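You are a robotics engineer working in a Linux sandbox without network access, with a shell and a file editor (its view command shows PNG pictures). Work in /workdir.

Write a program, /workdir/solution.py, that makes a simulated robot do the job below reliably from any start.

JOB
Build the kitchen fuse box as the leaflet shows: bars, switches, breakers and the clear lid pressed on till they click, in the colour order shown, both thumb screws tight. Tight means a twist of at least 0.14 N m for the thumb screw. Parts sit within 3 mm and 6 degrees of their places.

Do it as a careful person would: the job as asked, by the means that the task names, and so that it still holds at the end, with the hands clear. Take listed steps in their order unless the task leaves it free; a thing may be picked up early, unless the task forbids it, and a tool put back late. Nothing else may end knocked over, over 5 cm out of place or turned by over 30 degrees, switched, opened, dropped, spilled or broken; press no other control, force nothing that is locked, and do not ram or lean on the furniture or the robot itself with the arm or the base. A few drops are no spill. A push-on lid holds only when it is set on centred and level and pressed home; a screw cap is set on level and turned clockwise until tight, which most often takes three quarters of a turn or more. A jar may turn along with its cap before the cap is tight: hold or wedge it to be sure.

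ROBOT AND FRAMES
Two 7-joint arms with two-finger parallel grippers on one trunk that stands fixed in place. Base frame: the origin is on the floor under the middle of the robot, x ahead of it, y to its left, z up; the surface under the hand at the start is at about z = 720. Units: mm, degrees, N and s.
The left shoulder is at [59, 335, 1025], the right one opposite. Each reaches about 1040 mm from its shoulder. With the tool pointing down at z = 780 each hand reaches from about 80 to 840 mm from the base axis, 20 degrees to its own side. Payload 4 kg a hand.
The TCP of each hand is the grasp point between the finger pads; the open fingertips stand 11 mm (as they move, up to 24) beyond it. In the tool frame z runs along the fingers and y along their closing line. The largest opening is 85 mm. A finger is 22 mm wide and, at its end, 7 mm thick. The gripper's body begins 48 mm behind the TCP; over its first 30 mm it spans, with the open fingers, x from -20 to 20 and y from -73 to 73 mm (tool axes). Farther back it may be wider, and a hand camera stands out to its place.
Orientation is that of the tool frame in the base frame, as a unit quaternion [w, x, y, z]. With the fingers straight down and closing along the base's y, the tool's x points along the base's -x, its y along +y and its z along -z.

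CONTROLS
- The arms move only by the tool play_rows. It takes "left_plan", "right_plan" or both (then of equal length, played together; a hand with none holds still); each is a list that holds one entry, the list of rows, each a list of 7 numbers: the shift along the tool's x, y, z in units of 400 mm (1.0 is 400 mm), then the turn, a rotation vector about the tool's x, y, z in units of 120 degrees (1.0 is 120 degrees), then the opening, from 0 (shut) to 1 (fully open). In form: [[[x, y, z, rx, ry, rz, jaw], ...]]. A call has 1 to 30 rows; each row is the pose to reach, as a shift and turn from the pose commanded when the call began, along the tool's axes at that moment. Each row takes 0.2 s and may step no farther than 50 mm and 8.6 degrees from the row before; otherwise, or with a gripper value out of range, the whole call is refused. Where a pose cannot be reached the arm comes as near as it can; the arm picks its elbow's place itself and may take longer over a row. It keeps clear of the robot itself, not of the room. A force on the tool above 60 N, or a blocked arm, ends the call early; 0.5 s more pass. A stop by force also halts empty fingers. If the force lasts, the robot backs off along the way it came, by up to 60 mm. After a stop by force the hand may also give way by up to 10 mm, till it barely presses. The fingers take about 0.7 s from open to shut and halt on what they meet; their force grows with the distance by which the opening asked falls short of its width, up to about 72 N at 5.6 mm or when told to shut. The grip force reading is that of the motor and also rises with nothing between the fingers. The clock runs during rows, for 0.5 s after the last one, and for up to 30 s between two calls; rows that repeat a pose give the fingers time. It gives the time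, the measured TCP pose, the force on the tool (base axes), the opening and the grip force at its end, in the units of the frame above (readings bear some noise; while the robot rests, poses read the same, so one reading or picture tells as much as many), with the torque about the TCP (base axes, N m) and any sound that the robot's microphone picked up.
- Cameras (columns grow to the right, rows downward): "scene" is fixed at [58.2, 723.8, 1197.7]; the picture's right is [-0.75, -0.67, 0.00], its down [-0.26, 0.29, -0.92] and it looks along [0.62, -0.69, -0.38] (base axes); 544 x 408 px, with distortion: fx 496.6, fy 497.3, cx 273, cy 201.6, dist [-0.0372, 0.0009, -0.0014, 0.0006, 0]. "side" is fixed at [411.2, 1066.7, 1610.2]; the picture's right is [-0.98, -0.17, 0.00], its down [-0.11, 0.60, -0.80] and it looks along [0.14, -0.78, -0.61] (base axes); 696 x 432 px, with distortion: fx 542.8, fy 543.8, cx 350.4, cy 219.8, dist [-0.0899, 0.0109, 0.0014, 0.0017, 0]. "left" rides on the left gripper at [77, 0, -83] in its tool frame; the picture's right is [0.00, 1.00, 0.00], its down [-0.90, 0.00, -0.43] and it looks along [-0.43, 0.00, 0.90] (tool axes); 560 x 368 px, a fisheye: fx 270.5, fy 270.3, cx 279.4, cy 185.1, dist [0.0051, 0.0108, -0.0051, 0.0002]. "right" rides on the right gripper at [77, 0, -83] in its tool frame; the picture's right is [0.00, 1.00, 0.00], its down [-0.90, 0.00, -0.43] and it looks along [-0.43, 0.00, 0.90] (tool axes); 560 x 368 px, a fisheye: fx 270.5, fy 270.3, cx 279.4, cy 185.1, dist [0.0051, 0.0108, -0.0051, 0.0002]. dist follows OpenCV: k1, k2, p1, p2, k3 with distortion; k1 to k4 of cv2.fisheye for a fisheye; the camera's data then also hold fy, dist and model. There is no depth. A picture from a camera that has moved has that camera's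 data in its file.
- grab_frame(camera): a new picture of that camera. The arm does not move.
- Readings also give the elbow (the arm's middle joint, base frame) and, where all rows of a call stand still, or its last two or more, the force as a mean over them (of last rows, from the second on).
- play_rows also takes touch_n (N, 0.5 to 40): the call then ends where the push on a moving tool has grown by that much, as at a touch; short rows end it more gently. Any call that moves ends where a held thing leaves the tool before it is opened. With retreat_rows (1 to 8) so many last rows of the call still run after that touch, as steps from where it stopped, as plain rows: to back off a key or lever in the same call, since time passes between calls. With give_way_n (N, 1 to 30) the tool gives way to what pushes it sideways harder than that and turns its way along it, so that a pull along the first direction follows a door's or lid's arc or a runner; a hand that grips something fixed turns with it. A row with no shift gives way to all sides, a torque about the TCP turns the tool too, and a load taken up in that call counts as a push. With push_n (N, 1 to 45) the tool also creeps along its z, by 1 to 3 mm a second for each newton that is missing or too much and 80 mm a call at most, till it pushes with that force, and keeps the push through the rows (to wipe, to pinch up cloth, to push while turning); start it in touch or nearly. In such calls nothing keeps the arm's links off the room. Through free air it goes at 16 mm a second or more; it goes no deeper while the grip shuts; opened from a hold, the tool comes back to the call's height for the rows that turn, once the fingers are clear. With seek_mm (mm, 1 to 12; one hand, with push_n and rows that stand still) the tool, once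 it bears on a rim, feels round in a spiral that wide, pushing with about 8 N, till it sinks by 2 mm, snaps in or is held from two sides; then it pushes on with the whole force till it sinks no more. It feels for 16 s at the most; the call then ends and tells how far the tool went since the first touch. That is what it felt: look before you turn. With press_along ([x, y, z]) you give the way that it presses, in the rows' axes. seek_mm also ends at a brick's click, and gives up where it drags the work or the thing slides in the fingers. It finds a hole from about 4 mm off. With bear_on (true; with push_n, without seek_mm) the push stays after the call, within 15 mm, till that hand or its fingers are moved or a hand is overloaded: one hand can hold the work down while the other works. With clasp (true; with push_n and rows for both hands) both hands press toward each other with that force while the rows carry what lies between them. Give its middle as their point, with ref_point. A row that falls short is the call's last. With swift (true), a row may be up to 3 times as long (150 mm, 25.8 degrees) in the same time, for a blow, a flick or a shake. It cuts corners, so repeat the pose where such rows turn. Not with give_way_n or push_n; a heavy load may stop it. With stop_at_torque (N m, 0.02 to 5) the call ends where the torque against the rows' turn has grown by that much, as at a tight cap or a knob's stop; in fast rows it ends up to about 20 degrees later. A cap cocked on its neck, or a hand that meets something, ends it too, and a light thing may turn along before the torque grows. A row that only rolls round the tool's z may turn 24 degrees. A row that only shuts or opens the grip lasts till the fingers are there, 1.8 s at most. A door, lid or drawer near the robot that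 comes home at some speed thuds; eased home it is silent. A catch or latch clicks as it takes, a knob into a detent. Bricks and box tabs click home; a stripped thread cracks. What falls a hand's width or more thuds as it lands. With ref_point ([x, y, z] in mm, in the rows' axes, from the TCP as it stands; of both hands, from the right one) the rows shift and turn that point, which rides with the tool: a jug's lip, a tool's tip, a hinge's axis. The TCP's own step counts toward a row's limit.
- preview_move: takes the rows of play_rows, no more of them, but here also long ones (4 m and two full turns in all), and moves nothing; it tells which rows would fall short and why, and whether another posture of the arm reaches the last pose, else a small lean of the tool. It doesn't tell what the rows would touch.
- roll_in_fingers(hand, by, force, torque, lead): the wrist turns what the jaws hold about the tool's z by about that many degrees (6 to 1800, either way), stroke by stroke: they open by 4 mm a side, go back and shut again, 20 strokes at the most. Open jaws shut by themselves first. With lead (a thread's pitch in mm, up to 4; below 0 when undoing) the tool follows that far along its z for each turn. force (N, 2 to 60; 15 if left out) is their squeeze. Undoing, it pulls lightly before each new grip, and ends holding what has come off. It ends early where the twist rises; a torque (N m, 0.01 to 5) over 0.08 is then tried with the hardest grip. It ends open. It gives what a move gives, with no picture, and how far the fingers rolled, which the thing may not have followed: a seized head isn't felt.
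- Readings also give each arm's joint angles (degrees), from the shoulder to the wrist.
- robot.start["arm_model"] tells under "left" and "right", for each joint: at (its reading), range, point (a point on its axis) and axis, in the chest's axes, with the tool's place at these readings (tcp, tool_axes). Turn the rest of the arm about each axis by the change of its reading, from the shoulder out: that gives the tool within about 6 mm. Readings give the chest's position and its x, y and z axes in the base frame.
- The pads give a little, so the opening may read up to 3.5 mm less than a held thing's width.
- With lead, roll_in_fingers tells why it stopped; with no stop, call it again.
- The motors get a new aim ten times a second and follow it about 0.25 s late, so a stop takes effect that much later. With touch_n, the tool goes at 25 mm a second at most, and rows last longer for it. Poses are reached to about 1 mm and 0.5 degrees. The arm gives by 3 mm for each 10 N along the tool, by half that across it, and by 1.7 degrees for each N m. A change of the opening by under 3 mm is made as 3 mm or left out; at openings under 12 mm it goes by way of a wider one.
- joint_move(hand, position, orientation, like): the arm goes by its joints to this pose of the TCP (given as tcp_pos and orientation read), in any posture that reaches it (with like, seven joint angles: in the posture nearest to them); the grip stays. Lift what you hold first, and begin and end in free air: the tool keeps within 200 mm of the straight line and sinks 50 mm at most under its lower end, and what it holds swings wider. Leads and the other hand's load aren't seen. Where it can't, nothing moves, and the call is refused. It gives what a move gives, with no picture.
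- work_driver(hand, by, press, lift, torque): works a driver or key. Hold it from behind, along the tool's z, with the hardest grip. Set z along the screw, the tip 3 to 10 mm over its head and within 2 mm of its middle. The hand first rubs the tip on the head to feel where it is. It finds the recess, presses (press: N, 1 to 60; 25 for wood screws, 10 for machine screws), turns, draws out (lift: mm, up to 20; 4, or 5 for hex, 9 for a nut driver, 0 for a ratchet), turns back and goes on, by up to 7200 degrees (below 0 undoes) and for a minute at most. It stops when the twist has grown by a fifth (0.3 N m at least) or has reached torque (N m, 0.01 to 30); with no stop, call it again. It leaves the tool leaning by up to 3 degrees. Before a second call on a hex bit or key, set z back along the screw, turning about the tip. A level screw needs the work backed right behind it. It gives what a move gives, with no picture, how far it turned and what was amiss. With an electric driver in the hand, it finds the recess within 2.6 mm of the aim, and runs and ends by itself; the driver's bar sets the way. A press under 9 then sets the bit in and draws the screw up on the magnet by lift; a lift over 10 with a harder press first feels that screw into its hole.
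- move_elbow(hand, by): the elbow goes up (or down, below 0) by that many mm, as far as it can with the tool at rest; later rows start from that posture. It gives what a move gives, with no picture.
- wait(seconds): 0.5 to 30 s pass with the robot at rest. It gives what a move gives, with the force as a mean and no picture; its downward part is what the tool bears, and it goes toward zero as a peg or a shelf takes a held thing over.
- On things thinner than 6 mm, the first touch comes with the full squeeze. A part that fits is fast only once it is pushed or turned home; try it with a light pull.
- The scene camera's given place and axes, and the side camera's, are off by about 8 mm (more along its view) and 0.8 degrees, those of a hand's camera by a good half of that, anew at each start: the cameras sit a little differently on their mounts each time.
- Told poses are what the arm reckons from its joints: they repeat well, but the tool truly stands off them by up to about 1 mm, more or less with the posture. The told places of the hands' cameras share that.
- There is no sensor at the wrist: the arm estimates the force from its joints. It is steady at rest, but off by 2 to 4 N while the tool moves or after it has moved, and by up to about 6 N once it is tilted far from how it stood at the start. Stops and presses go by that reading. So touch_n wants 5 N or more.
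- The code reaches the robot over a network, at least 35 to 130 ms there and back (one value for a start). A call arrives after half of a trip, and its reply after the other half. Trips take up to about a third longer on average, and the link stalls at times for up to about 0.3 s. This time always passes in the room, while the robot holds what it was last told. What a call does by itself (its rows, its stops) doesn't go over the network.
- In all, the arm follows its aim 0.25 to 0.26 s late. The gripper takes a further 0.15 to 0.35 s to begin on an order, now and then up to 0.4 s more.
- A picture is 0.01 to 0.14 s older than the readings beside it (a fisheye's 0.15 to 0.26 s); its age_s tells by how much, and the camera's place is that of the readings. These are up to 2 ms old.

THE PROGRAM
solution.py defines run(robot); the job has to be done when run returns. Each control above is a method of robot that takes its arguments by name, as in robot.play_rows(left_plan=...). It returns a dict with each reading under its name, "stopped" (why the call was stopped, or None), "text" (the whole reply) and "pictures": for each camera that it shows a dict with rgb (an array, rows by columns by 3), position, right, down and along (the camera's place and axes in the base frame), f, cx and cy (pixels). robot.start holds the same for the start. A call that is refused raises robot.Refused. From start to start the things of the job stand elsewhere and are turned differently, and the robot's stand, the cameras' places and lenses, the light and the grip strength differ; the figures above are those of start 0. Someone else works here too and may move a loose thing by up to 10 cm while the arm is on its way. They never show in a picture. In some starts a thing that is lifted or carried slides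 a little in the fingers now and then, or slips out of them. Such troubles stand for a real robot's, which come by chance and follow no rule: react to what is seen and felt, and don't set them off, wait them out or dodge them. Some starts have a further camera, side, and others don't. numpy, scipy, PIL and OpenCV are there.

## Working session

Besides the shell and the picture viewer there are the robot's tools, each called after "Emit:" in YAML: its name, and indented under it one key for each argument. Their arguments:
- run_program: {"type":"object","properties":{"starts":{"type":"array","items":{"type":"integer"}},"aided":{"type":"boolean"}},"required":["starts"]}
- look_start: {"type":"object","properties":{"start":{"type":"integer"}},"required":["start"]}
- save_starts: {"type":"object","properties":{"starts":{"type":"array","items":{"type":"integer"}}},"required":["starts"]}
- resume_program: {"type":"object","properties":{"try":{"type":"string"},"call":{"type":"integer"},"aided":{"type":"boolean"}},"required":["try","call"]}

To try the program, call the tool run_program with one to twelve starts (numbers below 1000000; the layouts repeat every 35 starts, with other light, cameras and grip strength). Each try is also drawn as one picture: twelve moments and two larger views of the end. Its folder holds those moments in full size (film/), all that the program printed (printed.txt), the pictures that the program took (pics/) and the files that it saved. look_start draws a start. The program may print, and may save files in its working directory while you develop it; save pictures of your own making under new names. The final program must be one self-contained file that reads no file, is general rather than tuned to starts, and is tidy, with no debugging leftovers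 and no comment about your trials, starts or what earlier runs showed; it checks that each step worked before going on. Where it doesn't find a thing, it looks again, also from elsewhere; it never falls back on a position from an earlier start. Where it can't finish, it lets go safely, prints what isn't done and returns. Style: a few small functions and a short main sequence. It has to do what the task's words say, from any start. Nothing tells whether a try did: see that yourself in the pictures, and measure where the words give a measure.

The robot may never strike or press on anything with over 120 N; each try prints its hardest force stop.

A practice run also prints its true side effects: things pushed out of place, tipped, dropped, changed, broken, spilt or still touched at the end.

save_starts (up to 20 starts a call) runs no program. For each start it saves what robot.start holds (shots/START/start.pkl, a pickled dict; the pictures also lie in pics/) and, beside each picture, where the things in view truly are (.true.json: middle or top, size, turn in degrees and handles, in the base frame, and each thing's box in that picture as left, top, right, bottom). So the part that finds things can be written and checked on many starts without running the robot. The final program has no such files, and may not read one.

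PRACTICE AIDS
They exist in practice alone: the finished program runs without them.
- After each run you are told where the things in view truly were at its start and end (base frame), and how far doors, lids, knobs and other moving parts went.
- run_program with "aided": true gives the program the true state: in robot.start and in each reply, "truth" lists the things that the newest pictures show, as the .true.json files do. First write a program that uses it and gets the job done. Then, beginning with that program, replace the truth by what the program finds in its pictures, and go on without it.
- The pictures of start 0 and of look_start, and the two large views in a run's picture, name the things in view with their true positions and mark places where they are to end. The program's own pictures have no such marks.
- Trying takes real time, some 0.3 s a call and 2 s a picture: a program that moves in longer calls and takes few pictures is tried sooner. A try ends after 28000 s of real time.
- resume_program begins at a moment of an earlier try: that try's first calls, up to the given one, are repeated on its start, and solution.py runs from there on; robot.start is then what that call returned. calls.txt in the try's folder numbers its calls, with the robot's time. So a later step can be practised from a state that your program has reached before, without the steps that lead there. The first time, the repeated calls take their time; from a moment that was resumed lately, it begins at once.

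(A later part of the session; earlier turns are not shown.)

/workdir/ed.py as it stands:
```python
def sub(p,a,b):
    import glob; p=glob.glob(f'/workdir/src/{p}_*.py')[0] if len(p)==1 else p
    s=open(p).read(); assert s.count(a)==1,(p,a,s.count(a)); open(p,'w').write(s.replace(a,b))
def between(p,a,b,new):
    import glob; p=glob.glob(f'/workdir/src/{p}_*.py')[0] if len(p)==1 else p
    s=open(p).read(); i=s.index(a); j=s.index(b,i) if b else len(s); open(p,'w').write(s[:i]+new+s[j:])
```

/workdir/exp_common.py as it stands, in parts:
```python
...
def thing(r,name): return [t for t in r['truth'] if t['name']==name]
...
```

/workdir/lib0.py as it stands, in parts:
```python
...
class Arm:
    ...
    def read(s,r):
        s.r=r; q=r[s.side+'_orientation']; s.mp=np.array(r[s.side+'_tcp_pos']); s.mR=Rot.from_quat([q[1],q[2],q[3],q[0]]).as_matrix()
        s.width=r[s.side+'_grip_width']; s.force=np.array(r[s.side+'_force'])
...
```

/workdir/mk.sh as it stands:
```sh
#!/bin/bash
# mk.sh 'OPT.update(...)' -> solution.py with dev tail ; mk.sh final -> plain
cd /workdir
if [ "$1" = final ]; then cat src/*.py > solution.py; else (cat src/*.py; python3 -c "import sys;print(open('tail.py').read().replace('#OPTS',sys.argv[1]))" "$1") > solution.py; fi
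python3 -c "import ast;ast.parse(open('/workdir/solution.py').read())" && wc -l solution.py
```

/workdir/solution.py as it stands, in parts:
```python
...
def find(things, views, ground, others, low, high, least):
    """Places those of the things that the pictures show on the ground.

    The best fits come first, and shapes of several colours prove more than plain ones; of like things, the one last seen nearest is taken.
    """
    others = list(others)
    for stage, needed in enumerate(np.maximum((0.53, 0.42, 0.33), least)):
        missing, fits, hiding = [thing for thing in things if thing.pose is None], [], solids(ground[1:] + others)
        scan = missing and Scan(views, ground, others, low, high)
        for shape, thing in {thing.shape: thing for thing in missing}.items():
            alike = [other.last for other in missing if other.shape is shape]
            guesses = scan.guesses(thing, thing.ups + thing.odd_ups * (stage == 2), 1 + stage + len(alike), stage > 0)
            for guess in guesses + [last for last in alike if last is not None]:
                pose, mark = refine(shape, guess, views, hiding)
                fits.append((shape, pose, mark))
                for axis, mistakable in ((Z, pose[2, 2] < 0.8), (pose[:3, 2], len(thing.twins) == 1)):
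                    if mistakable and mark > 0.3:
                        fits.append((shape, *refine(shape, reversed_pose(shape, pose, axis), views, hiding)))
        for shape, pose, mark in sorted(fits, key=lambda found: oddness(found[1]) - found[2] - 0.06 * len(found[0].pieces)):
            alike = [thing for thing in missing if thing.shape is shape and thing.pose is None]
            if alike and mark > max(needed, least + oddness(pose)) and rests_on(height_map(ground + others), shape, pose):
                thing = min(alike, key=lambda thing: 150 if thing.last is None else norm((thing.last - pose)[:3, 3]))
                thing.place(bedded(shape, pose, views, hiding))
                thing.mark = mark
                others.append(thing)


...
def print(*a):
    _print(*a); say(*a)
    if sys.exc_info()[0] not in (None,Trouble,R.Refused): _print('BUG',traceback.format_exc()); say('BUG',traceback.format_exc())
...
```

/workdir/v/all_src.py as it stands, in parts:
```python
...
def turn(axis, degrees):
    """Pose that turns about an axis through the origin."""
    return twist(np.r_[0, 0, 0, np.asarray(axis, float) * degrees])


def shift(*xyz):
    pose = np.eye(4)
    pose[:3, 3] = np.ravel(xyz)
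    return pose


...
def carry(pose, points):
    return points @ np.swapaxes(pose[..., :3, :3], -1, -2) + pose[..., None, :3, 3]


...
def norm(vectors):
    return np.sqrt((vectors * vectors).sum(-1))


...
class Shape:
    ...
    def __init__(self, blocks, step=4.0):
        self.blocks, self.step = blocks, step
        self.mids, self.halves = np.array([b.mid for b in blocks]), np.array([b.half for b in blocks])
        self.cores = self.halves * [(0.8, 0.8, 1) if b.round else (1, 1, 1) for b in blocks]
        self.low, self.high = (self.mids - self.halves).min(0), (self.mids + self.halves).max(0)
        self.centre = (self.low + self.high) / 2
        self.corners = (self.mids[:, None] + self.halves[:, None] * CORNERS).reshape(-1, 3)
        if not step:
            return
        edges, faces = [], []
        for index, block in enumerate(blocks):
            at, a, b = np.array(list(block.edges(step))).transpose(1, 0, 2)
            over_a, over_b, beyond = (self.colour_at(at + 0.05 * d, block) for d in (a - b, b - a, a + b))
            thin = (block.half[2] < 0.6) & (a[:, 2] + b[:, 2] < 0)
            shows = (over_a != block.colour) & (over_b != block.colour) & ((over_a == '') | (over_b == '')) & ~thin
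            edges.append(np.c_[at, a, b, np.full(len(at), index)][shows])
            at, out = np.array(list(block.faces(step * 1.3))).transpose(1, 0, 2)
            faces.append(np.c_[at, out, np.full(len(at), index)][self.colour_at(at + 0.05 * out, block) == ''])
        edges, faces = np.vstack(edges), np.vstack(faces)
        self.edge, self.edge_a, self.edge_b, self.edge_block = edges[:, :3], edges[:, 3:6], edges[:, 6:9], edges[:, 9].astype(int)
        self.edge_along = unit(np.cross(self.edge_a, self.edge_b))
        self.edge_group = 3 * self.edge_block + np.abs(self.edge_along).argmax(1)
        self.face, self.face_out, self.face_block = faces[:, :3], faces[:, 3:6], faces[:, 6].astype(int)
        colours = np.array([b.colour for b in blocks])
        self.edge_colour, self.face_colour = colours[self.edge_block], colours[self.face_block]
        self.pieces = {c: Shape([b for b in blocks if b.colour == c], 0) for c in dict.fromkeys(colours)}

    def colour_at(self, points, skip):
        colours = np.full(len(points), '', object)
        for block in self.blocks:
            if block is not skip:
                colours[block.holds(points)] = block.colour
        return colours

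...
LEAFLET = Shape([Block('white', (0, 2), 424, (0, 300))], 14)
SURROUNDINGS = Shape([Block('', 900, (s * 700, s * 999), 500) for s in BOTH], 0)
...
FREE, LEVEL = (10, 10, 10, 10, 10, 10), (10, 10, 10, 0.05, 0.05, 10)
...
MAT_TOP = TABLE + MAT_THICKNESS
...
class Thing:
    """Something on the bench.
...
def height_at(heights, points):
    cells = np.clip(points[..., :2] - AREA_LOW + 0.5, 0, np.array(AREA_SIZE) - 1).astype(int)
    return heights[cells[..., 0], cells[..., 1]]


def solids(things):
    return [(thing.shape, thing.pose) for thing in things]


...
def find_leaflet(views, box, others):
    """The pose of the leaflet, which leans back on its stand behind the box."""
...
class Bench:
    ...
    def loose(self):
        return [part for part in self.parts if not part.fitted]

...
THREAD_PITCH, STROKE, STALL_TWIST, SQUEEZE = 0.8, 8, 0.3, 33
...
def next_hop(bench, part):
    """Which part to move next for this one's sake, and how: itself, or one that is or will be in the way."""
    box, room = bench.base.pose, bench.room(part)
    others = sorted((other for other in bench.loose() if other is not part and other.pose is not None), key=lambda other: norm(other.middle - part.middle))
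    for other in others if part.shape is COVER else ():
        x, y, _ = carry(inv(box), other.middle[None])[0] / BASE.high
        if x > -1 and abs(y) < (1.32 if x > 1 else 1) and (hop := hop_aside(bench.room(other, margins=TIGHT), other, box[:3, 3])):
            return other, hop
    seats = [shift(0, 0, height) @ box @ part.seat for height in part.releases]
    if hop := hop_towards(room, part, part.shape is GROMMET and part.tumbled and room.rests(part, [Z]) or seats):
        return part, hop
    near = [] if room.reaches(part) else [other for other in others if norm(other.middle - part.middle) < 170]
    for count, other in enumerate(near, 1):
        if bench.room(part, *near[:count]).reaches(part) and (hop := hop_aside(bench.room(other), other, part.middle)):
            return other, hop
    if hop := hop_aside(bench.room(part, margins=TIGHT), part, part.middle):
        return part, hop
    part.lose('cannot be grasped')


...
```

```bash
cd /workdir && for s in 183 189 190; do echo == $s; grep -B5 -A5 'no way there' runs/033_start$s/dev.txt | cut -c1-200; done; echo; grep -B4 -A8 'not grasped as' runs/033_start19[01]/dev.txt | cut -c26-220
```

```text
== 183
[189 t339 r725] search blue bar [ 538.7 -248.8  739. ] up[1. 0. 0.] yaw140
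[201 t359 r748]   found [ 538.5 -248.6  739. ] up[ 1. -0.  0.] yaw140 0.62 
[201 t359 r753] HOP blue bar [ 538.5 -248.6  739. ] up[ 1. -0.  0.] yaw140 right w56 lean 60>30 cost 17.1 to [ 568.  -200.   745.5] up [0. 0. 1.]
[206 t380 r773]   sight blue bar [ 0.   0.3 -0.8 -0.   0.  -0.4] [0.69, 0.65] 
[214 t398 r800]    . move_  [ 552.7 -199.8  888.2] F [ 0.9 -0.3  0.9] M [0.04, 0.15, -0.24] right hand out of reach, approached as far as the arm can: row 1
[214 t398 r800] Trouble: it found no way there; nothing moved
[218 t410 r821]    . joint  [ 563.4 -287.2  883.9] F [-1.5 -0.6 -3.3] M [0.21, -0.1, 0.2] 
[220 t412 r825]   load [-0.2  0.3  0.1  0.2  0.2 -0.2] 0.50 w56.0 g[0.5 0.  0.9] 
[224 t418 r833] search blue bar [ 548.5 -287.6  745.5] up[-0. -0.  1.] yaw-90
[236 t437 r857]   found [ 548.  -286.9  745.5] up[-0. -0.  1.] yaw-90 0.58 
[236 t437 r857] HOP blue bar [ 548.  -286.9  745.5] up[-0. -0.  1.] yaw-90 right w56 lean 30>30 cost 7.3 to [763.5  51.8 748.5] up [0. 0. 1.]
== 189
[422 t736 r1298] HOP earth leakage switch [ 584.3 -300.   749.9] up[ 0. -1. -0.] yaw45 right w45 lean 60>30 cost 8.3 to [707.1 -36.3 776.1] up [0. 0. 1.]
[428 t756 r1317]    . joint  [ 552.6 -279.9  906.1] F [-2.2 -1.5  0.6] M [0.31, 0.02, 0.38] 
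[430 t758 r1320]   sight earth leakage switch [-0.7  0.7 -0.   0.1  0.2 -0.1] [0.72, 0.72] 
[437 t777 r1349]    . play_  [ 657.5 -110.9  921.4] F [-2.5 -0.9 -0.4] M [0.6, -0.1, 0.17] right hand out of reach, approached as far as the arm can: row 16 (row 16: joint 6, 7 at its end (1 is at the
[439 t779 r1352]    . move_  [ 655.4 -112.7  951.5] F [-1.3 -0.2 -1.2] M [0.35, -0.07, 0.08] right hand out of reach, approached as far as the arm can: row 1
[439 t779 r1353] Trouble: it found no way there; nothing moved
[443 t793 r1375]    . move_  [ 581.4 -305.8  951.8] F [-1.1 -0.1 -3.5] M [0.23, -0.25, -0.08] right hand out of reach, approached as far as the arm can: row 1
[443 t793 r1376] Trouble: it found no way there; nothing moved
[447 t804 r1395]   load [-0.2 -0.1  0.3  0.3 -0.1  0.1] 0.65 w44.9 g[ 0.5 -0.   0.9] 
[451 t812 r1407] search earth leakage switch [ 573.1 -200.3  770.2] up[ 0. -0.  1.] yaw120
[463 t831 r1429]   found [ 573.3 -200.4  770.3] up[-0.  0.  1.] yaw120 0.65 
[463 t831 r1429] HOP earth leakage switch [ 573.3 -200.4  770.3] up[-0.  0.  1.] yaw120 right w45 lean 0>0 cost 3.2 to [707.1 -36.3 776.1] up [0. 0. 1.]
[468 t844 r1441]   sight earth leakage switch [0.1 0.  0.6 0.4 0.2 0.1] [0.75, 0.75] 
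== 190
[222 t418 r827]   found [ 496.9 -235.6  725. ] up[ 1.  0. -0.] yaw114 0.63 
[222 t418 r830] HOP grommet [ 496.9 -235.6  725. ] up[ 1.  0. -0.] yaw114 left w32 lean 30>60 cost 6.6 to [ 568.  -336.   746.4] up [0. 0. 1.]
[229 t440 r849]    . joint  [ 483.3 -241.5  874.3] F [-0.7  0.2 -1.1] M [-0.01, 0.06, 0.12] 
[231 t441 r852]   sight grommet [ 3.2 -0.4 -0.6 -0.   0.  -1.1] [0.75, 0.75] 
[239 t462 r881]    . move_  [ 547.3 -323.7  885.6] F [-0.5 -2.9 -0.2] M [0.43, 0.18, 0.38] left hand out of reach, approached as far as the arm can: row 1
[239 t462 r881] Trouble: it found no way there; nothing moved
[242 t469 r894]   load [-0.4  0.3  0.3 -0.1  0.7  0.1] 0.62 w32.0 g[ 0.5 -0.   0.9] 
[246 t477 r906] search grommet [ 596.8 -200.1  737. ] up[ 1.  0. -0.] yaw90
[261 t511 r941]    . joint  [ 577.4 -179.4  886.6] F [0.2 1.5 1.1] M [-0.21, 0.08, -0.05] 
[263 t512 r944]   found [ 591.8 -199.4  737. ] up[ 1. -0. -0.] yaw90 0.63 
[263 t512 r948] HOP grommet [ 591.8 -199.4  737. ] up[ 1. -0. -0.] yaw90 left w32 lean 30>60 cost 7.3 to [ 568.  -336.   746.4] up [0. 0. 1.]

-[431 t808 r1363]   pressed [-0.5 -0.2  0.1  0.1 -0.8 -0.2] True
-[436 t815 r1370] FITTED green bar
-[436 t815 r1370] HOP busbar [593.   30.  742.8] up[-0. -0.  1.] yaw90 left w12 lean 0>0 cost 1.9 to [664.8  38.5 745.8] up [0. 0. 1.]
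-[442 t827 r1382]   sight busbar [ 1.4 -0.6 -0.6  0.1 -0.1  0.1] [0.69, 0.69] 
:[447 t836 r1391] Trouble: the busbar was not grasped as planned
-[447 t836 r1391] search busbar [594.5  29.3 742.2] up[0. 0. 1.] yaw90
-[452 t852 r1405]    . joint  [569.1  14.8 874.2] F [-0.5  0.8 -1.3] M [-0.09, 0.11, -0.05] 
-[462 t872 r1425]    . joint  [593.4  57.7 873.7] F [ 0.4 -0.1 -1.1] M [-0.08, 0.19, -0.23] 
-[464 t873 r1428]   found [582.2  84.7 742.8] up[ 0. -0.  1.] yaw90 0.64 
-[464 t873 r1428] HOP busbar [582.2  84.7 742.8] up[ 0. -0.  1.] yaw90 left w12 lean 0>0 cost 3.9 to [664.8  38.5 745.8] up [0. 0. 1.]
-[468 t878 r1433]   sight busbar [ 0.3 -0.7 -0.8  0.1  0.   0.1] [0.68, 0.7] 
-[476 t888 r1448]   load [-0.1  0.4  0.2  0.1 -0.8  0.2] 0.66 w12.1 g[-0.  0.  1.] 
-[476 t888 r1449]   box [1.75, -0.7, 0.6, -0.1, -0.05, -0.08] [0.57, 0.57]

-[704 t1282 r2037] search thumb screw [594.1 -34.7 741.9] up[ 1. -0. -0.] yaw-128
-[728 t1332 r2093]   found [596.2 -32.7 741.9] up[ 1.  0. -0.] yaw-129 0.55 
-[728 t1332 r2109] HOP thumb screw [596.2 -32.7 741.9] up[ 1.  0. -0.] yaw-129 left w24 lean 29>15 cost 4.8 to [688.  276.  741.9] up [0.9 0.5 0. ]
-[733 t1357 r2130]   sight thumb screw [-0.4 -2.7 -0.1  0.   0.  -0.1] [0.43, 0.43] 
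:[738 t1368 r2144] Trouble: the thumb screw was not grasped as planned
-[738 t1368 r2144] search thumb screw [595.7 -35.4 741.8] up[ 1.  0. -0.] yaw-129
-[759 t1414 r2192]    . joint  [566.7 -51.  983.6] F [-0.3 -2.  -2.1] M [0.46, -0.34, 0.17] 
-[764 t1424 r2202]    . joint  [ 573.4 -113.4  971.1] F [-0.5 -1.2 -2.2] M [0.28, -0.2, 0.15] 
-[766 t1426 r2206]   found [602.4 -37.3 741.9] up[ 1.  0. -0.] yaw-123 0.56 
-[766 t1426 r2220] HOP thumb screw [602.4 -37.3 741.9] up[ 1.  0. -0.] yaw-123 left w33 lean 14>8 cost 5.7 to [688.  276.  741.9] up [1.  0.3 0. ]
-[771 t1449 r2241]   sight thumb screw [ 0.4 -1.6  0.   0.   0.   0.8] [0.42, 0.4] 
-[779 t1467 r2264]    . joint  [692.1 281.9 891.4] F [ 0.3  0.7 -1.4] M [-0.07, 0.0, 0.04] 
-[781 t1469 r2268]   load [-0.6  0.  -0.1  0.  -0.3  0.2] 0.26 w31.3 g[-0.  -0.1  1. ] 
```

```bash
cd /workdir && cat src/d_kin.py; awk '/HOP grommet/{c++} c>=1{print} /FITTED blue/{exit}' runs/033_start188/dev.txt | cut -c1-170 | awk '/touch6/{n++; if(n>4 && n<31) next} {print}' | head -70
```

```text
# ---------------------------------------------------------------- arm kinematics

UPPER_ARM, FOREARM, HAND = 420.8, 314.6, 309.5
LONGEST_SPAN = 731
SWIVELS = np.radians([0, 20, -20, 40, -40, 60, -60])[:, None]


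def ball_angles(r):
    """The turns about z, y and z again that make up these rotations."""
    return np.stack([np.arctan2(r[..., 1, 2], r[..., 0, 2]), np.arccos(r[..., 2, 2].clip(-1, 1)), np.arctan2(r[..., 2, 1], -r[..., 2, 0])], -1)


class Kinematics:
    """Shoulder, elbow and wrist as ball, hinge and ball: close enough to choose a posture."""

    def __init__(self, start, side):
        model = start['arm_model'][side]
        chest = shift(start['chest position'])
        chest[:3, :3] = np.array(start['chest axes']).T
        points = carry(chest, np.array(model['point']))
        self.shoulder = np.r_[points[0, :2], points[1, 2]]
        self.signs = np.array([-1, 1, 1, 1, 1, 1, 1] if side == 'left' else [1, 1, -1, 1, -1, 1, -1])
        self.limits = np.array(model['range']).T
        self.heading, self.flange = chest[:3, :3], np.eye(3)
        self.flange = self.orientation(np.array(model['at'])).T @ self.heading @ np.array(model['tool_axes']).T

    def orientation(self, joints):
        angles = joints * self.signs
        upper, bend, wrist = (Rotation.from_euler('ZYZ', part, degrees=True).as_matrix()
                              for part in (angles[..., :3], angles[..., 3:4] * Y, angles[..., 4:]))
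        return self.heading @ upper @ bend @ wrist @ self.flange

    def line(self, tools):
        """From the shoulder to the wrist."""
        return tools[..., :3, 3] - HAND * tools[..., :3, 2] - self.shoulder

    def within_reach(self, tools):
        """The poses, drawn in towards the shoulder where they are too far out."""
        line, tools = self.line(tools), tools.copy()
        tools[..., :3, 3] -= unit(line) * np.maximum(norm(line) - LONGEST_SPAN, 0)[..., None]
        return tools

    def postures(self, tools):
        """Joint angles for tool poses, with the elbow in several places, and how awkward each set is."""
        line = self.line(tools)[..., None, :]
        span, out = norm(line).clip(0, LONGEST_SPAN)[..., None], unit(line)
        level = unit(np.cross(Z, out))
        hinge = np.cos(SWIVELS) * level + np.sin(SWIVELS) * np.cross(out, level)
        along = (span ** 2 + UPPER_ARM ** 2 - FOREARM ** 2) / (2 * span)
        elbow = along * out + np.sqrt((UPPER_ARM ** 2 - along ** 2).clip(0)) * np.cross(out, hinge)
        upper, fore = (np.stack([np.cross(hinge, link), hinge, link], -1) for link in (unit(elbow), unit(span * out - elbow)))
        bend = np.arccos((upper[..., 2] * fore[..., 2]).sum(-1, keepdims=True))
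        wrist = np.swapaxes(fore, -1, -2) @ tools[..., None, :3, :3] @ self.flange.T
        joints = np.degrees(np.concatenate([ball_angles(self.heading.T @ upper), bend, ball_angles(wrist)], -1)) * self.signs
        spare = np.delete(np.minimum(joints - self.limits[0], self.limits[1] - joints), 3, -1).min(-1)
        cramped = (1 - spare / 35).clip(0) ** 2 + (1 - np.abs(joints[..., 5]) / 35).clip(0) ** 2
        return joints, 1.5 * SWIVELS.T[0] ** 2 + 6 * cramped + 100 * (spare < 5)
[115 t214 r504] HOP grommet [564.3 250.9 746.4] up[ 0. -0.  1.] yaw15 left w32 lean 15>15 cost 4.5 to [790.7 164.6 773. ] up [0. 0. 1.]
[119 t257 r539]    . joint  [564.9 252.4 874.9] F [-0.2 -0.1 -0.7] M [-0.11, -0.02, 0.0] 
[121 t259 r541]   sight grommet [-0.4  0.5 -0.5 -0.1 -0.  -0.3] [0.62, 0.61] 
[129 t271 r562]   load [-1.5 -0.1  5.2  0.1 -1.5 -0.1] 0.40 w32.0 g[-0.3  0.   1. ] 
[129 t271 r563]   box [-0.66, -0.06, -0.23, 0.01, -0.04, -0.03] [0.55, 0.55]
[133 t274 r569]   load [-1.1 -0.1  1.1  0.1  0.  -0.1] 0.47 w32.0 g[-0.3 -0.   1. ] 
[133 t274 r569]   box [-1.19, -0.36, -1.62, 0.0, -0.03, -0.03] [0.56, 0.56]
[135 t277 r575]   in at [-1.   0.5 13.9  0.1 -0.3 -0.1] release 16.0
[141 t284 r584]   box [-0.82, -0.44, -1.75, -0.06, -0.02, -0.01] [0.55, 0.55]
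[141 t284 r584]   sight grommet [-0.4  0.2 -0.5 -0.2  1.9  1.5] [0.64, 0.37, 0.64] 
[141 t284 r584]   check [0.5 2.4]
[141 t284 r584] FITTED grommet
[141 t284 r584] HOP grommet [540.1 208.9 746.4] up[0. 0. 1.] yaw90 left w32 lean 15>15 cost 4.7 to [791.  109.6 773. ] up [0. 0. 1.]
[145 t288 r590]   sight grommet [-0.7  0.7 -0.2 -0.   0.1  3.1] [0.6, 0.63] 
[153 t300 r609]   load [-1.2 -0.1  2.6 -0.1 -3.5  0.1] 0.37 w32.4 g[-0.3 -0.   1. ] 
[153 t300 r610]   box [-0.8, 0.01, -0.63, -0.06, -0.02, -0.05] [0.59, 0.59]
[157 t304 r617]   load [-0.2 -0.   0.3 -0.1 -0.1  0.1] 0.41 w32.4 g[-0.3  0.   0.9] 
[157 t304 r617]   box [-0.93, -0.11, -1.76, -0.04, -0.02, -0.03] [0.59, 0.59]
[159 t307 r623]    . play_ touch6 [788.4 109.4 816.9] F [-1.7  1.   0. ] M [-0.09, -0.19, -0.12] stopped in row 5 (left hand): touch
[161 t309 r628]    . play_ touch6 [790.2 110.3 817.9] F [-1.3 -0.6  0.3] M [0.1, -0.1, -0.01] stopped in row 4 (left hand): touch
[163 t311 r634]    . play_ touch6 [787.9 110.6 816.5] F [-0.7 -0.9  0. ] M [0.11, -0.16, 0.1] stopped in row 5 (left hand): touch
[165 t314 r641]    . play_ touch6 [791.3 109.9 817.9] F [-1.  -0.6  1.2] M [0.05, -0.14, 0.16] stopped in row 6 (left hand): touch
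[219 t382 r797]    . play_ touch6 [794.1 112.7 815.7] F [ 0.5  1.  -0.7] M [0.2, -0.41, -0.07] stopped in row 7 (left hand): touch
[221 t384 r803]    . play_ touch6 [783.6 108.2 816.8] F [-1.4  0.2 -0.4] M [-0.03, -0.27, 0.03] stopped in row 4 (left hand): touch
[223 t387 r808]    . play_ touch6 [785.9 110.6 816.9] F [-1.3  0.2 -0.3] M [-0.05, -0.31, -0.13] stopped in row 5 (left hand): touch
[223 t387 r808] Trouble: the grommet does not go in
[227 t392 r819]   load [-0.4 -0.  -0.1 -0.1 -0.2  0.1] 0.41 w32.4 g[-0.3  0.   0.9] 
[231 t397 r827] search grommet [563.2 -88.4 746.4] up[-0.  0.  1.] yaw-90
[241 t421 r849]    . joint  [580.1 -79.5 873.1] F [ 0.7  0.5 -1.9] M [-0.35, 0.17, -0.04] 
[247 t431 r862]   found [566.  -88.4 746.4] up[-0. -0.  1.] yaw-90 0.64 
[253 t444 r875]   sight grommet [-1.8 -1.2 -0.2  0.   0.1  0.4] [0.65, 0.65] 
[253 t444 r875]   way up [564.1 -89.6 746.2] up[ 0. -0.  1.] yaw-90 
[253 t444 r875] HOP grommet [564.1 -89.6 746.2] up[ 0. -0.  1.] yaw-90 left w32 lean 15>15 cost 5.5 to [791.  109.6 773. ] up [0. 0. 1.]
[257 t449 r881]   sight grommet [ 0.2  1.  -0.5 -0.   0.1 -0.1] [0.68, 0.67] 
[265 t461 r899]   load [-1.8 -0.2  2.2 -0.1 -1.6  0. ] 0.57 w32.0 g[-0.3  0.   1. ] 
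[265 t461 r899]   box [-1.04, -0.19, -1.78, -0.06, 0.0, -0.03] [0.62, 0.62]
[269 t464 r905]   load [-0.2 -0.   0.3 -0.1  0.1 -0. ] 0.64 w32.0 g[-0.3  0.   1. ] 
[269 t464 r905]   box [-1.18, -0.1, -1.83, -0.08, -0.01, -0.07] [0.6, 0.6]
[271 t467 r910]    . play_ touch6 [783.7 110.  811.2] F [-1.2 -0.4  0.4] M [0.08, -0.25, 0.04] stopped in row 5 (left hand): touch
[273 t469 r915]    . play_ touch6 [785.  110.2 811.7] F [-1.5  1.4  1.2] M [-0.21, -0.16, 0.1] stopped in row 4 (left hand): touch
[275 t471 r920]    . play_ touch6 [783.7 110.1 810.6] F [-1.6  0.4  0. ] M [-0.08, -0.18, 0.01] stopped in row 5 (left hand): touch
[277 t474 r926]    . play_ touch6 [785.7 109.5 812.1] F [-1.9  0.2  0.9] M [-0.01, -0.26, -0.04] stopped in row 5 (left hand): touch
[279 t477 r932]   in at [-1.7  0.4 15.4 -0.3 -0.3 -0.1] release 16.0
[285 t482 r940]   box [-1.05, -0.3, -1.49, -0.07, 0.01, -0.05] [0.59, 0.59]
[285 t482 r940]   sight grommet [-0.9  0.3 -2.2  0.   1.2 -0. ] [0.81, 0.37, 0.78] 
[285 t482 r940]   check [1.  1.2]
[285 t482 r940] FITTED grommet
[285 t482 r940] search grommet [493.2  51.2 725. ] up[ 1.  0. -0.] yaw93
[297 t507 r966]   found [492.3  51.2 725. ] up[ 1.  0. -0.] yaw-87 0.59 
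[297 t507 r975] HOP grommet [492.3  51.2 725. ] up[ 1.  0. -0.] yaw-87 left w32 lean 0>0 cost 11.5 to [564. -88. 737.] up [1. 0. 0.]
[301 t520 r987]   sight grommet [ 0.6  0.6 -0.4 -0.   0.   0. ] [0.67, 0.67] 
[309 t536 r1010]    . joint  [562.4 -87.5 874.7] F [-1.5  0.  -1.7] M [-0.1, -0.31, -0.23] 
[311 t538 r1013]   load [-0.7  0.2  1.4 -0.1  2.8  0.2] 0.40 w32.0 g[-0.  0.  1.] 
[315 t543 r1023] HOP grommet [564.1 -88.2 737. ] up[ 1. -0. -0.] yaw90 left w32 lean 45>45 cost 6.1 to [564.  -88.  746.4] up [0. 0. 1.]
[319 t554 r1032]    . joint  [550.  -87.1 875.3] F [-1.9  2.2 -0.5] M [-0.1, -0.42, -0.24] 
[321 t555 r1035]   sight grommet [-0.3 -0.7 -1.2  0.  -0.   0.8] [0.55, 0.54] 
[329 t570 r1057]   load [-0.  -0.1  1.4  0.1  0.9 -0.1] 0.51 w32.0 g[-0.7 -0.   0.7] 
[337 t586 r1074]    . joint  [ 564.3 -122.   886.8] F [-0.5 -0.7 -1.2] M [0.06, -0.12, -0.07] 
[339 t587 r1076]   sight grommet [-0.9 -1.  -0.1  0.  -0.   1. ] [0.63, 0.63] 
[339 t587 r1076]   way up [562.3 -88.9 746.3] up[-0.  0. -1.] yaw91 
[339 t587 r1082] HOP grommet [562.3 -88.9 746.3] up[-0.  0. -1.] yaw91 left w32 lean 45>45 cost 24.2 to [564. -88. 737.] up [1. 0. 0.]
[343 t599 r1094]   sight grommet [ 1.3  0.9 -1.8 -0.  -0.1 -0.7] [0.68, 0.68] 
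[351 t619 r1123]    . joint  [549.6 -87.2 887. ] F [-1.8  0.9  0.2] M [-0.02, -0.22, -0.05] 
[353 t620 r1127]   load [-0.3 -0.3 -0.1 -0.  -1.4  0.1] 0.53 w32.0 g[-0.7  0.   0.7] 
[357 t626 r1143] HOP grommet [563.7 -87.5 737. ] up[ 1. -0. -0.] yaw-90 left w32 lean 0>0 cost 11.5 to [564. -88. 737.] up [-1. -0.  0.]
[362 t646 r1161]    . joint  [562.9 -86.9 891. ] F [-1.2 -1.   0. ] M [0.19, -0.32, 0.06] 
[364 t648 r1163]   sight grommet [-0.9 -0.5 -0.1  0.  -0.   0.4] [0.56, 0.58] 
[372 t664 r1184]    . joint  [567.6 -87.1 874.8] F [-1.4 -0.8 -1.1] M [-0.1, -0.27, -0.06] 
[374 t665 r1188]   load [0.  0.1 1.3 0.  1.6 0. ] 0.37 w32.0 g[-0.  0.  1.] 
[378 t671 r1197] HOP grommet [564.1 -88.5 737. ] up[-1. -0.  0.] yaw-90 left w32 lean 45>45 cost 6.1 to [564.  -88.  746.4] up [0. 0. 1.]
```

```bash
cd /workdir && cat src/c_view.py; python3 - <<'E'
from ed import *
sub('f','''                thing.mark = mark
''','')
E
./mk.sh final; python3 -m pyflakes solution.py 2>&1 | head; python3 - <<'E'
import ast,re,collections
s=open('/workdir/solution.py').read(); t=ast.parse(s)
names=collections.Counter(re.findall(r'[A-Za-z_]\w*',s))
for n in ast.walk(t):
    if isinstance(n,(ast.FunctionDef,ast.ClassDef)) and names[n.name]<2: print('unused def',n.name)
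    if isinstance(n,ast.Name) and isinstance(n.ctx,ast.Store) and names[n.id]<2: print('unused',n.id,n.lineno)
    if isinstance(n,ast.Attribute) and isinstance(n.ctx,ast.Store) and names[n.attr]<2: print('unused attr',n.attr,n.lineno)
for f in ast.walk(t):
    if isinstance(f,ast.FunctionDef):
        st={n.id for n in ast.walk(f) if isinstance(n,ast.Name) and isinstance(n.ctx,ast.Store)}|{a.arg for a in f.args.args}
        ld={n.id for n in ast.walk(f) if isinstance(n,ast.Name) and isinstance(n.ctx,ast.Load)}
        if st-ld-{'_','self'}: print(f.name,st-ld-{'_','self'})
print(max(map(len,s.split('\n'))), sum(len(l)>150 for l in s.split('\n')), sum(isinstance(n,ast.FunctionDef) for n in ast.walk(t)))
E
```

```text
# ---------------------------------------------------------------- pictures and model fits

FREE, LEVEL = (10, 10, 10, 10, 10, 10), (10, 10, 10, 0.05, 0.05, 10)
WOBBLE, STEADY = np.repeat([0.4, 0.1], 3), np.repeat([0.02, 0.005], 3)
TONES = np.array([[1, 0, 1 / 3], [-1, -1, 1 / 3], [0, 1, 1 / 3]])
CAMERA = shift(77, 0, -83) @ turn(Y, -25.5) @ turn(Z, 90)


class Mount:
    """The correction from a hand camera's told place to its true one, and the colour that it shows for white."""

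    def __init__(self):
        self.error, self.white = SAME, np.array([142, 136, 127])


class View:
    """One picture of a hand camera."""

    def __init__(self, picture, mount, opening):
        self.rgb, self.mount, self.opening = picture['rgb'].astype(np.float32), mount, opening
        self.focal, self.centre = np.array([picture['f'], picture['fy']]), np.array([picture['cx'], picture['cy']])
        self.dist, self.told = np.array(picture['dist']), camera_pose(picture)
        self.tool = self.told @ inv(CAMERA)

    @property
    def pose(self):
        return self.told @ self.mount.error

    @property
    def hand(self):
        return hand_shape(round(self.opening)), self.tool

    def project(self, points):
        pose = self.pose
        local = (points - pose[:3, 3]) @ pose[:3, :3]
        off_axis = np.hypot(local[..., 0], local[..., 1]) + 1e-6
        angle = np.arctan2(off_axis, local[..., 2])
        scale = angle * np.polyval([*self.dist[::-1], 1], angle * angle) / off_axis
        return local[..., :2] * scale[..., None] * self.focal + self.centre

    def tones(self, points):
        """Red against green, blue against green and lightness, as logarithms, where the points fall."""
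        return np.log((sample(self.rgb, self.project(points)) + 4) / (self.mount.white + 4)) @ TONES

    def inside(self, pixels, margin=3):
        size = np.array(self.rgb.shape[1::-1])
        return (pixels > margin).all(-1) & (pixels < size - margin).all(-1) & (norm(pixels - self.centre) < 285 - margin)


def camera_pose(picture):
    pose = shift(picture['position'])
    pose[:3, :3] = Rotation.from_matrix(np.array([picture[k] for k in ('right', 'down', 'along')]).T).as_matrix()
    return pose


def sample(image, pixels):
    """Values of an image between its pixels."""
    flat = np.zeros((pixels.size // 2000 + 1, 1000, 2), np.float32)
    flat.ravel()[:pixels.size] = pixels.ravel()
    values = cv2.remap(image, flat, None, cv2.INTER_LINEAR, borderMode=cv2.BORDER_REPLICATE)
    return values.reshape((-1,) + image.shape[2:])[:pixels.size // 2].reshape(pixels.shape[:-1] + image.shape[2:])


def unhidden(view, points, keep, things):
    """Those of the kept points that are in the picture and behind none of the things."""
    keep = np.flatnonzero(keep)
    keep = keep[view.inside(view.project(points[keep]))]
    for shape, pose in [*things, view.hand]:
        keep = keep[~shape.hides(pose, view.pose[:3, 3], points[keep])]
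    return keep


def seen_edges(view, shape, pose, others):
    """Indices of the shape's edge points that the view shows."""
    points = carry(pose, shape.edge)
    sight = unit((view.pose[:3, 3] - points) @ pose[:3, :3])
    a, b = (sight * shape.edge_a).sum(1), (sight * shape.edge_b).sum(1)
    smooth = (shape.edge_a * shape.edge_b).sum(1) > 0.5
    return unhidden(view, points, np.where(smooth, a * b < 0, np.maximum(a, b) > 0), [(shape, pose), *others])


def trace(view, points, along, reach):
    """For points on model edges: pixels across to the picture's edge, its strength, and pixels per mm of shift."""
    pixels = view.project(points)
    slopes = np.stack([view.project(points + 0.1 * axis) - pixels for axis in (X, Y, Z)], -1) * 10
    tangent = unit((slopes @ along[..., None])[..., 0])
    normal = tangent[:, ::-1] * (1, -1)
    offsets = np.arange(-np.ceil(1.6 * reach) - 1.5, np.ceil(1.6 * reach) + 1.6, 0.5)
    line = pixels[:, None] + offsets[:, None] * normal[:, None]
    profile = sum(sample(view.rgb, line + k * tangent[:, None]) for k in (-1.5, 0, 1.5)) / 3
    contrast = norm(profile[:, 2:] - profile[:, :-2]) / np.sqrt(profile[:, 1:-1].mean(-1) / 120 + 0.1)
    offsets, before, here, after = offsets[2:-2], contrast[:, :-2], contrast[:, 1:-1], contrast[:, 2:]
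    merit = np.sqrt(here) * ((here >= before) & (here >= after)) * np.exp(-0.5 * (offsets / reach) ** 2)
    if reach < 1.5:
        across, lengthwise = (d @ pixels.T - (d * pixels).sum(1)[:, None] for d in (normal, tangent))
        rival = (np.abs(lengthwise) < 4) & (np.abs(tangent @ tangent.T) > 0.9) & (np.abs(across) > 0.7)
        for side in BOTH:
            merit *= side * offsets <= np.where(rival & (side * across > 0), side * across / 2, 99).min(1)[:, None]
    best = np.arange(len(points)), merit.argmax(1)
    fine = (before - after)[best] / (2 * (before + after - 2 * here)[best] - 1e-6)
    strength = here[best] * (merit[best] > 0)
    return offsets[best[1]] + 0.5 * fine.clip(-1, 1), strength ** 2 / (strength ** 2 + 100), (normal[:, None] @ slopes)[:, 0]


def edge_marks(view, shape, poses, others=()):
    """For poses near the first: how sharply the picture shows the shape's edges, its outline above all, as a logarithm."""
    seen = seen_edges(view, shape, poses[0], others)
    points, sight = carry(poses, shape.edge[seen]), carry(inv(poses[0]), view.pose[None, :3, 3]) - shape.edge[seen]
    pixels = view.project(points)
    across = unit(view.project(points + shape.edge_along[seen] @ poses[0, :3, :3].T) - pixels)[..., ::-1] * (0.8, -0.8)
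    one, other = sample(view.rgb, pixels + across), sample(view.rgb, pixels - across)
    contrast = norm(one - other) / np.sqrt((one + other).mean(-1) / 240 + 0.1)
    inner = (sight * shape.edge_a[seen]).sum(1) * (sight * shape.edge_b[seen]).sum(1) > 0
    groups = 2 * shape.edge_group[seen] + inner
    groups = np.unique(groups)[:, None] == groups
    sizes, floors = groups.sum(1), np.where(groups @ inner, 0.6, 0.1)
    return np.log(contrast / (contrast + 15) @ groups.T / sizes + floors) @ np.sqrt(sizes) / np.sqrt(sizes).sum().clip(1)


def leverage(slopes, points, pivot):
    """Pixels that each point moves for a small twist in the pivot's frame."""
    return np.c_[slopes @ pivot[:3, :3], np.radians(np.cross(points - pivot[:3, 3], slopes)) @ pivot[:3, :3]]


def twisted(pose, pivot, step):
    return pivot @ twist(step) @ inv(pivot) @ pose


def strict_mean(shares, weights):
    """A mean that counts a share near zero heavily."""
    return float(np.exp(np.average(np.log(np.maximum(shares, 0) + 0.08), weights=weights + 1e-9)) - 0.08)


def fit(shape, guess, views, others=(), slack=FREE, pivot=None, reaches=(3, 2, 1.2, 0.8), wobble=WOBBLE, remount=0.0):
    """Lays the shape's edges on those in the pictures; returns its pose and the share of its edges that were met.

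    slack is the guess's uncertainty in the pivot's frame and wobble that of each camera place.
    With remount, the error that all pictures of one camera share is put into its mount.
    """
    pivot, count = guess if pivot is None else pivot, len(views)
    same = np.array([[a.mount is b.mount for a in views] for b in views], float)
    doubt = np.kron(same, np.diag(remount * np.repeat([25, 0.25], 3))) + np.kron(np.eye(count), np.diag(wobble ** 2))
    prior = block_diag(np.diag(1 / np.square(slack)), inv(doubt))
    steps, seen = np.zeros((count + 1, 6)), [None] * count
    for stage, reach in enumerate(reaches):
        pose, rows, gaps, strengths, groups = twisted(guess, pivot, steps[0]), [], [], [], []
        for k, view in enumerate(views):
            place = twisted(pose, view.pose, -steps[k + 1])
            if stage % 2 == 0:
                seen[k] = seen_edges(view, shape, place, others)
            if len(seen[k]) > 3:
                points = carry(place, shape.edge[seen[k]])
                gap, strength, slopes = trace(view, points, shape.edge_along[seen[k]] @ place[:3, :3].T, reach)
                row = np.zeros((len(points), count + 1, 6))
                row[:, 0], row[:, k + 1] = leverage(slopes, points, pivot), -leverage(slopes, points, view.pose)
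                rows.append(row.reshape(len(points), -1)), gaps.append(gap), strengths.append(strength)
                groups.append(shape.edge_group[seen[k]])
        if not rows:
            return guess, 0.0
        rows, gaps, strengths = np.vstack(rows), np.concatenate(gaps), np.concatenate(strengths)
        step = np.zeros(steps.size)
        for _ in range(4):
            weighted = rows.T * strengths / (1 + (2 * (gaps - rows @ step) / reach) ** 2) / reach
            step = np.linalg.solve(weighted @ rows + prior, weighted @ gaps - prior @ steps.ravel())
        steps += step.reshape(-1, 6)
    for mount in {view.mount for view in views} if remount else ():
        mount.error = mount.error @ twist(steps[1:][[view.mount is mount for view in views]].mean(0))
    groups, met = np.concatenate(groups), strengths * np.exp(-((gaps - rows @ step) / 0.8) ** 2)
    sizes = np.bincount(groups)
    return twisted(guess, pivot, steps[0]), strict_mean(np.bincount(groups, met) / sizes.clip(1), np.sqrt(sizes))
1783 solution.py
python3.13: No module named pyflakes
unused def run
unused LEVEL 282
__init__ {'beyond'}
155 2 166
```

```bash
cd /workdir && python3 - <<'E'
from ed import *
sub('c',"FREE, LEVEL = (10, 10, 10, 10, 10, 10), (10, 10, 10, 0.05, 0.05, 10)\n","FREE = (10, 10, 10, 10, 10, 10)\n")
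sub('a',"over_a, over_b, beyond = (self.colour_at(at + 0.05 * d, block) for d in (a - b, b - a, a + b))","over_a, over_b = (self.colour_at(at + 0.05 * d, block) for d in (a - b, b - a))")
sub('l',"""    others = sorted((other for other in bench.loose() if other is not part and other.pose is not None), key=lambda other: norm(other.middle - part.middle))
""","""    others = [other for other in bench.loose() if other is not part and other.pose is not None]
    others.sort(key=lambda other: norm(other.middle - part.middle))
""")
E
awk 'length>148{print FILENAME": "length": "$0}' src/*.py; grep -n "LEVEL\b" src/*.py tail.py mock.py | head
```

```text
src/h_plan.py: 152:         clear, airy, footing = (cv2.distanceTransform(np.uint8(mask), cv2.DIST_L2, 5) for mask in (heights < floor + 2, heights < MAT_TOP + 15, ground))
src/h_plan.py: 149:         return [pose for pose in poses if min(height_at(clear, carry(pose, part.shape.edge)).min(), height_at(footing, carry(pose, core)).min()) > 4]
src/j_world.py: 149:             self.scenery = [Thing('leaflet', LEAFLET, find_leaflet(views, box, solids([self.base]))[0]), Thing('clutter', SURROUNDINGS, box), *heaps]
src/k_skills.py: 149:     stroke = np.array([shift(0, 0, THREAD_PITCH * (angle - angles[-1]) / 360) @ screw.seat @ turn(Z, angle) @ grip.tools[grasp] for angle in angles])
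src/j_world.py:8:NEAR, ON_THE_LEVEL, ON_THE_BENCH = (5, 3, 2, 1.2, 0.8), np.array([1, 1, 0, 0, 0, 1]), (3, 3, 0.7, 0.3, 0.3, 3)
src/j_world.py:188:        guesses = [*guesses, settle(part.shape, guesses[0], [view], others, (4, 2), ON_THE_LEVEL)]
```

```bash
cd /workdir && python3 - <<'E'
from ed import *
sub('h',"""        clear, airy, footing = (cv2.distanceTransform(np.uint8(mask), cv2.DIST_L2, 5) for mask in (heights < floor + 2, heights < MAT_TOP + 15, ground))
""","""        masks = heights < floor + 2, heights < MAT_TOP + 15, ground
        clear, airy, footing = (cv2.distanceTransform(np.uint8(mask), cv2.DIST_L2, 5) for mask in masks)
""")
sub('h',"""        return [pose for pose in poses if min(height_at(clear, carry(pose, part.shape.edge)).min(), height_at(footing, carry(pose, core)).min()) > 4]
""","""        return [pose for pose in poses
                if height_at(clear, carry(pose, part.shape.edge)).min() > 4 and height_at(footing, carry(pose, core)).min() > 4]
""")
sub('j',"""            self.scenery = [Thing('leaflet', LEAFLET, find_leaflet(views, box, solids([self.base]))[0]), Thing('clutter', SURROUNDINGS, box), *heaps]
""","""            leaflet = Thing('leaflet', LEAFLET, find_leaflet(views, box, solids([self.base]))[0])
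            self.scenery = [leaflet, Thing('clutter', SURROUNDINGS, box), *heaps]
""")
sub('k',"""    stroke = np.array([shift(0, 0, THREAD_PITCH * (angle - angles[-1]) / 360) @ screw.seat @ turn(Z, angle) @ grip.tools[grasp] for angle in angles])
""","""    rises = THREAD_PITCH * (angles - angles[-1]) / 360
    stroke = np.array([shift(0, 0, rise) @ screw.seat @ turn(Z, angle) @ grip.tools[grasp] for rise, angle in zip(rises, angles)])
""")
E
./mk.sh "pass" && OMP_NUM_THREADS=1 timeout 500 python3 mock.py 0 2>&1 | tail -3
```

```text
1895 solution.py
  hop clear lid left 1406 29
The fuse box is built.
0 sim 1451 calls 823 pics 109 swings 30 cpu 69
```

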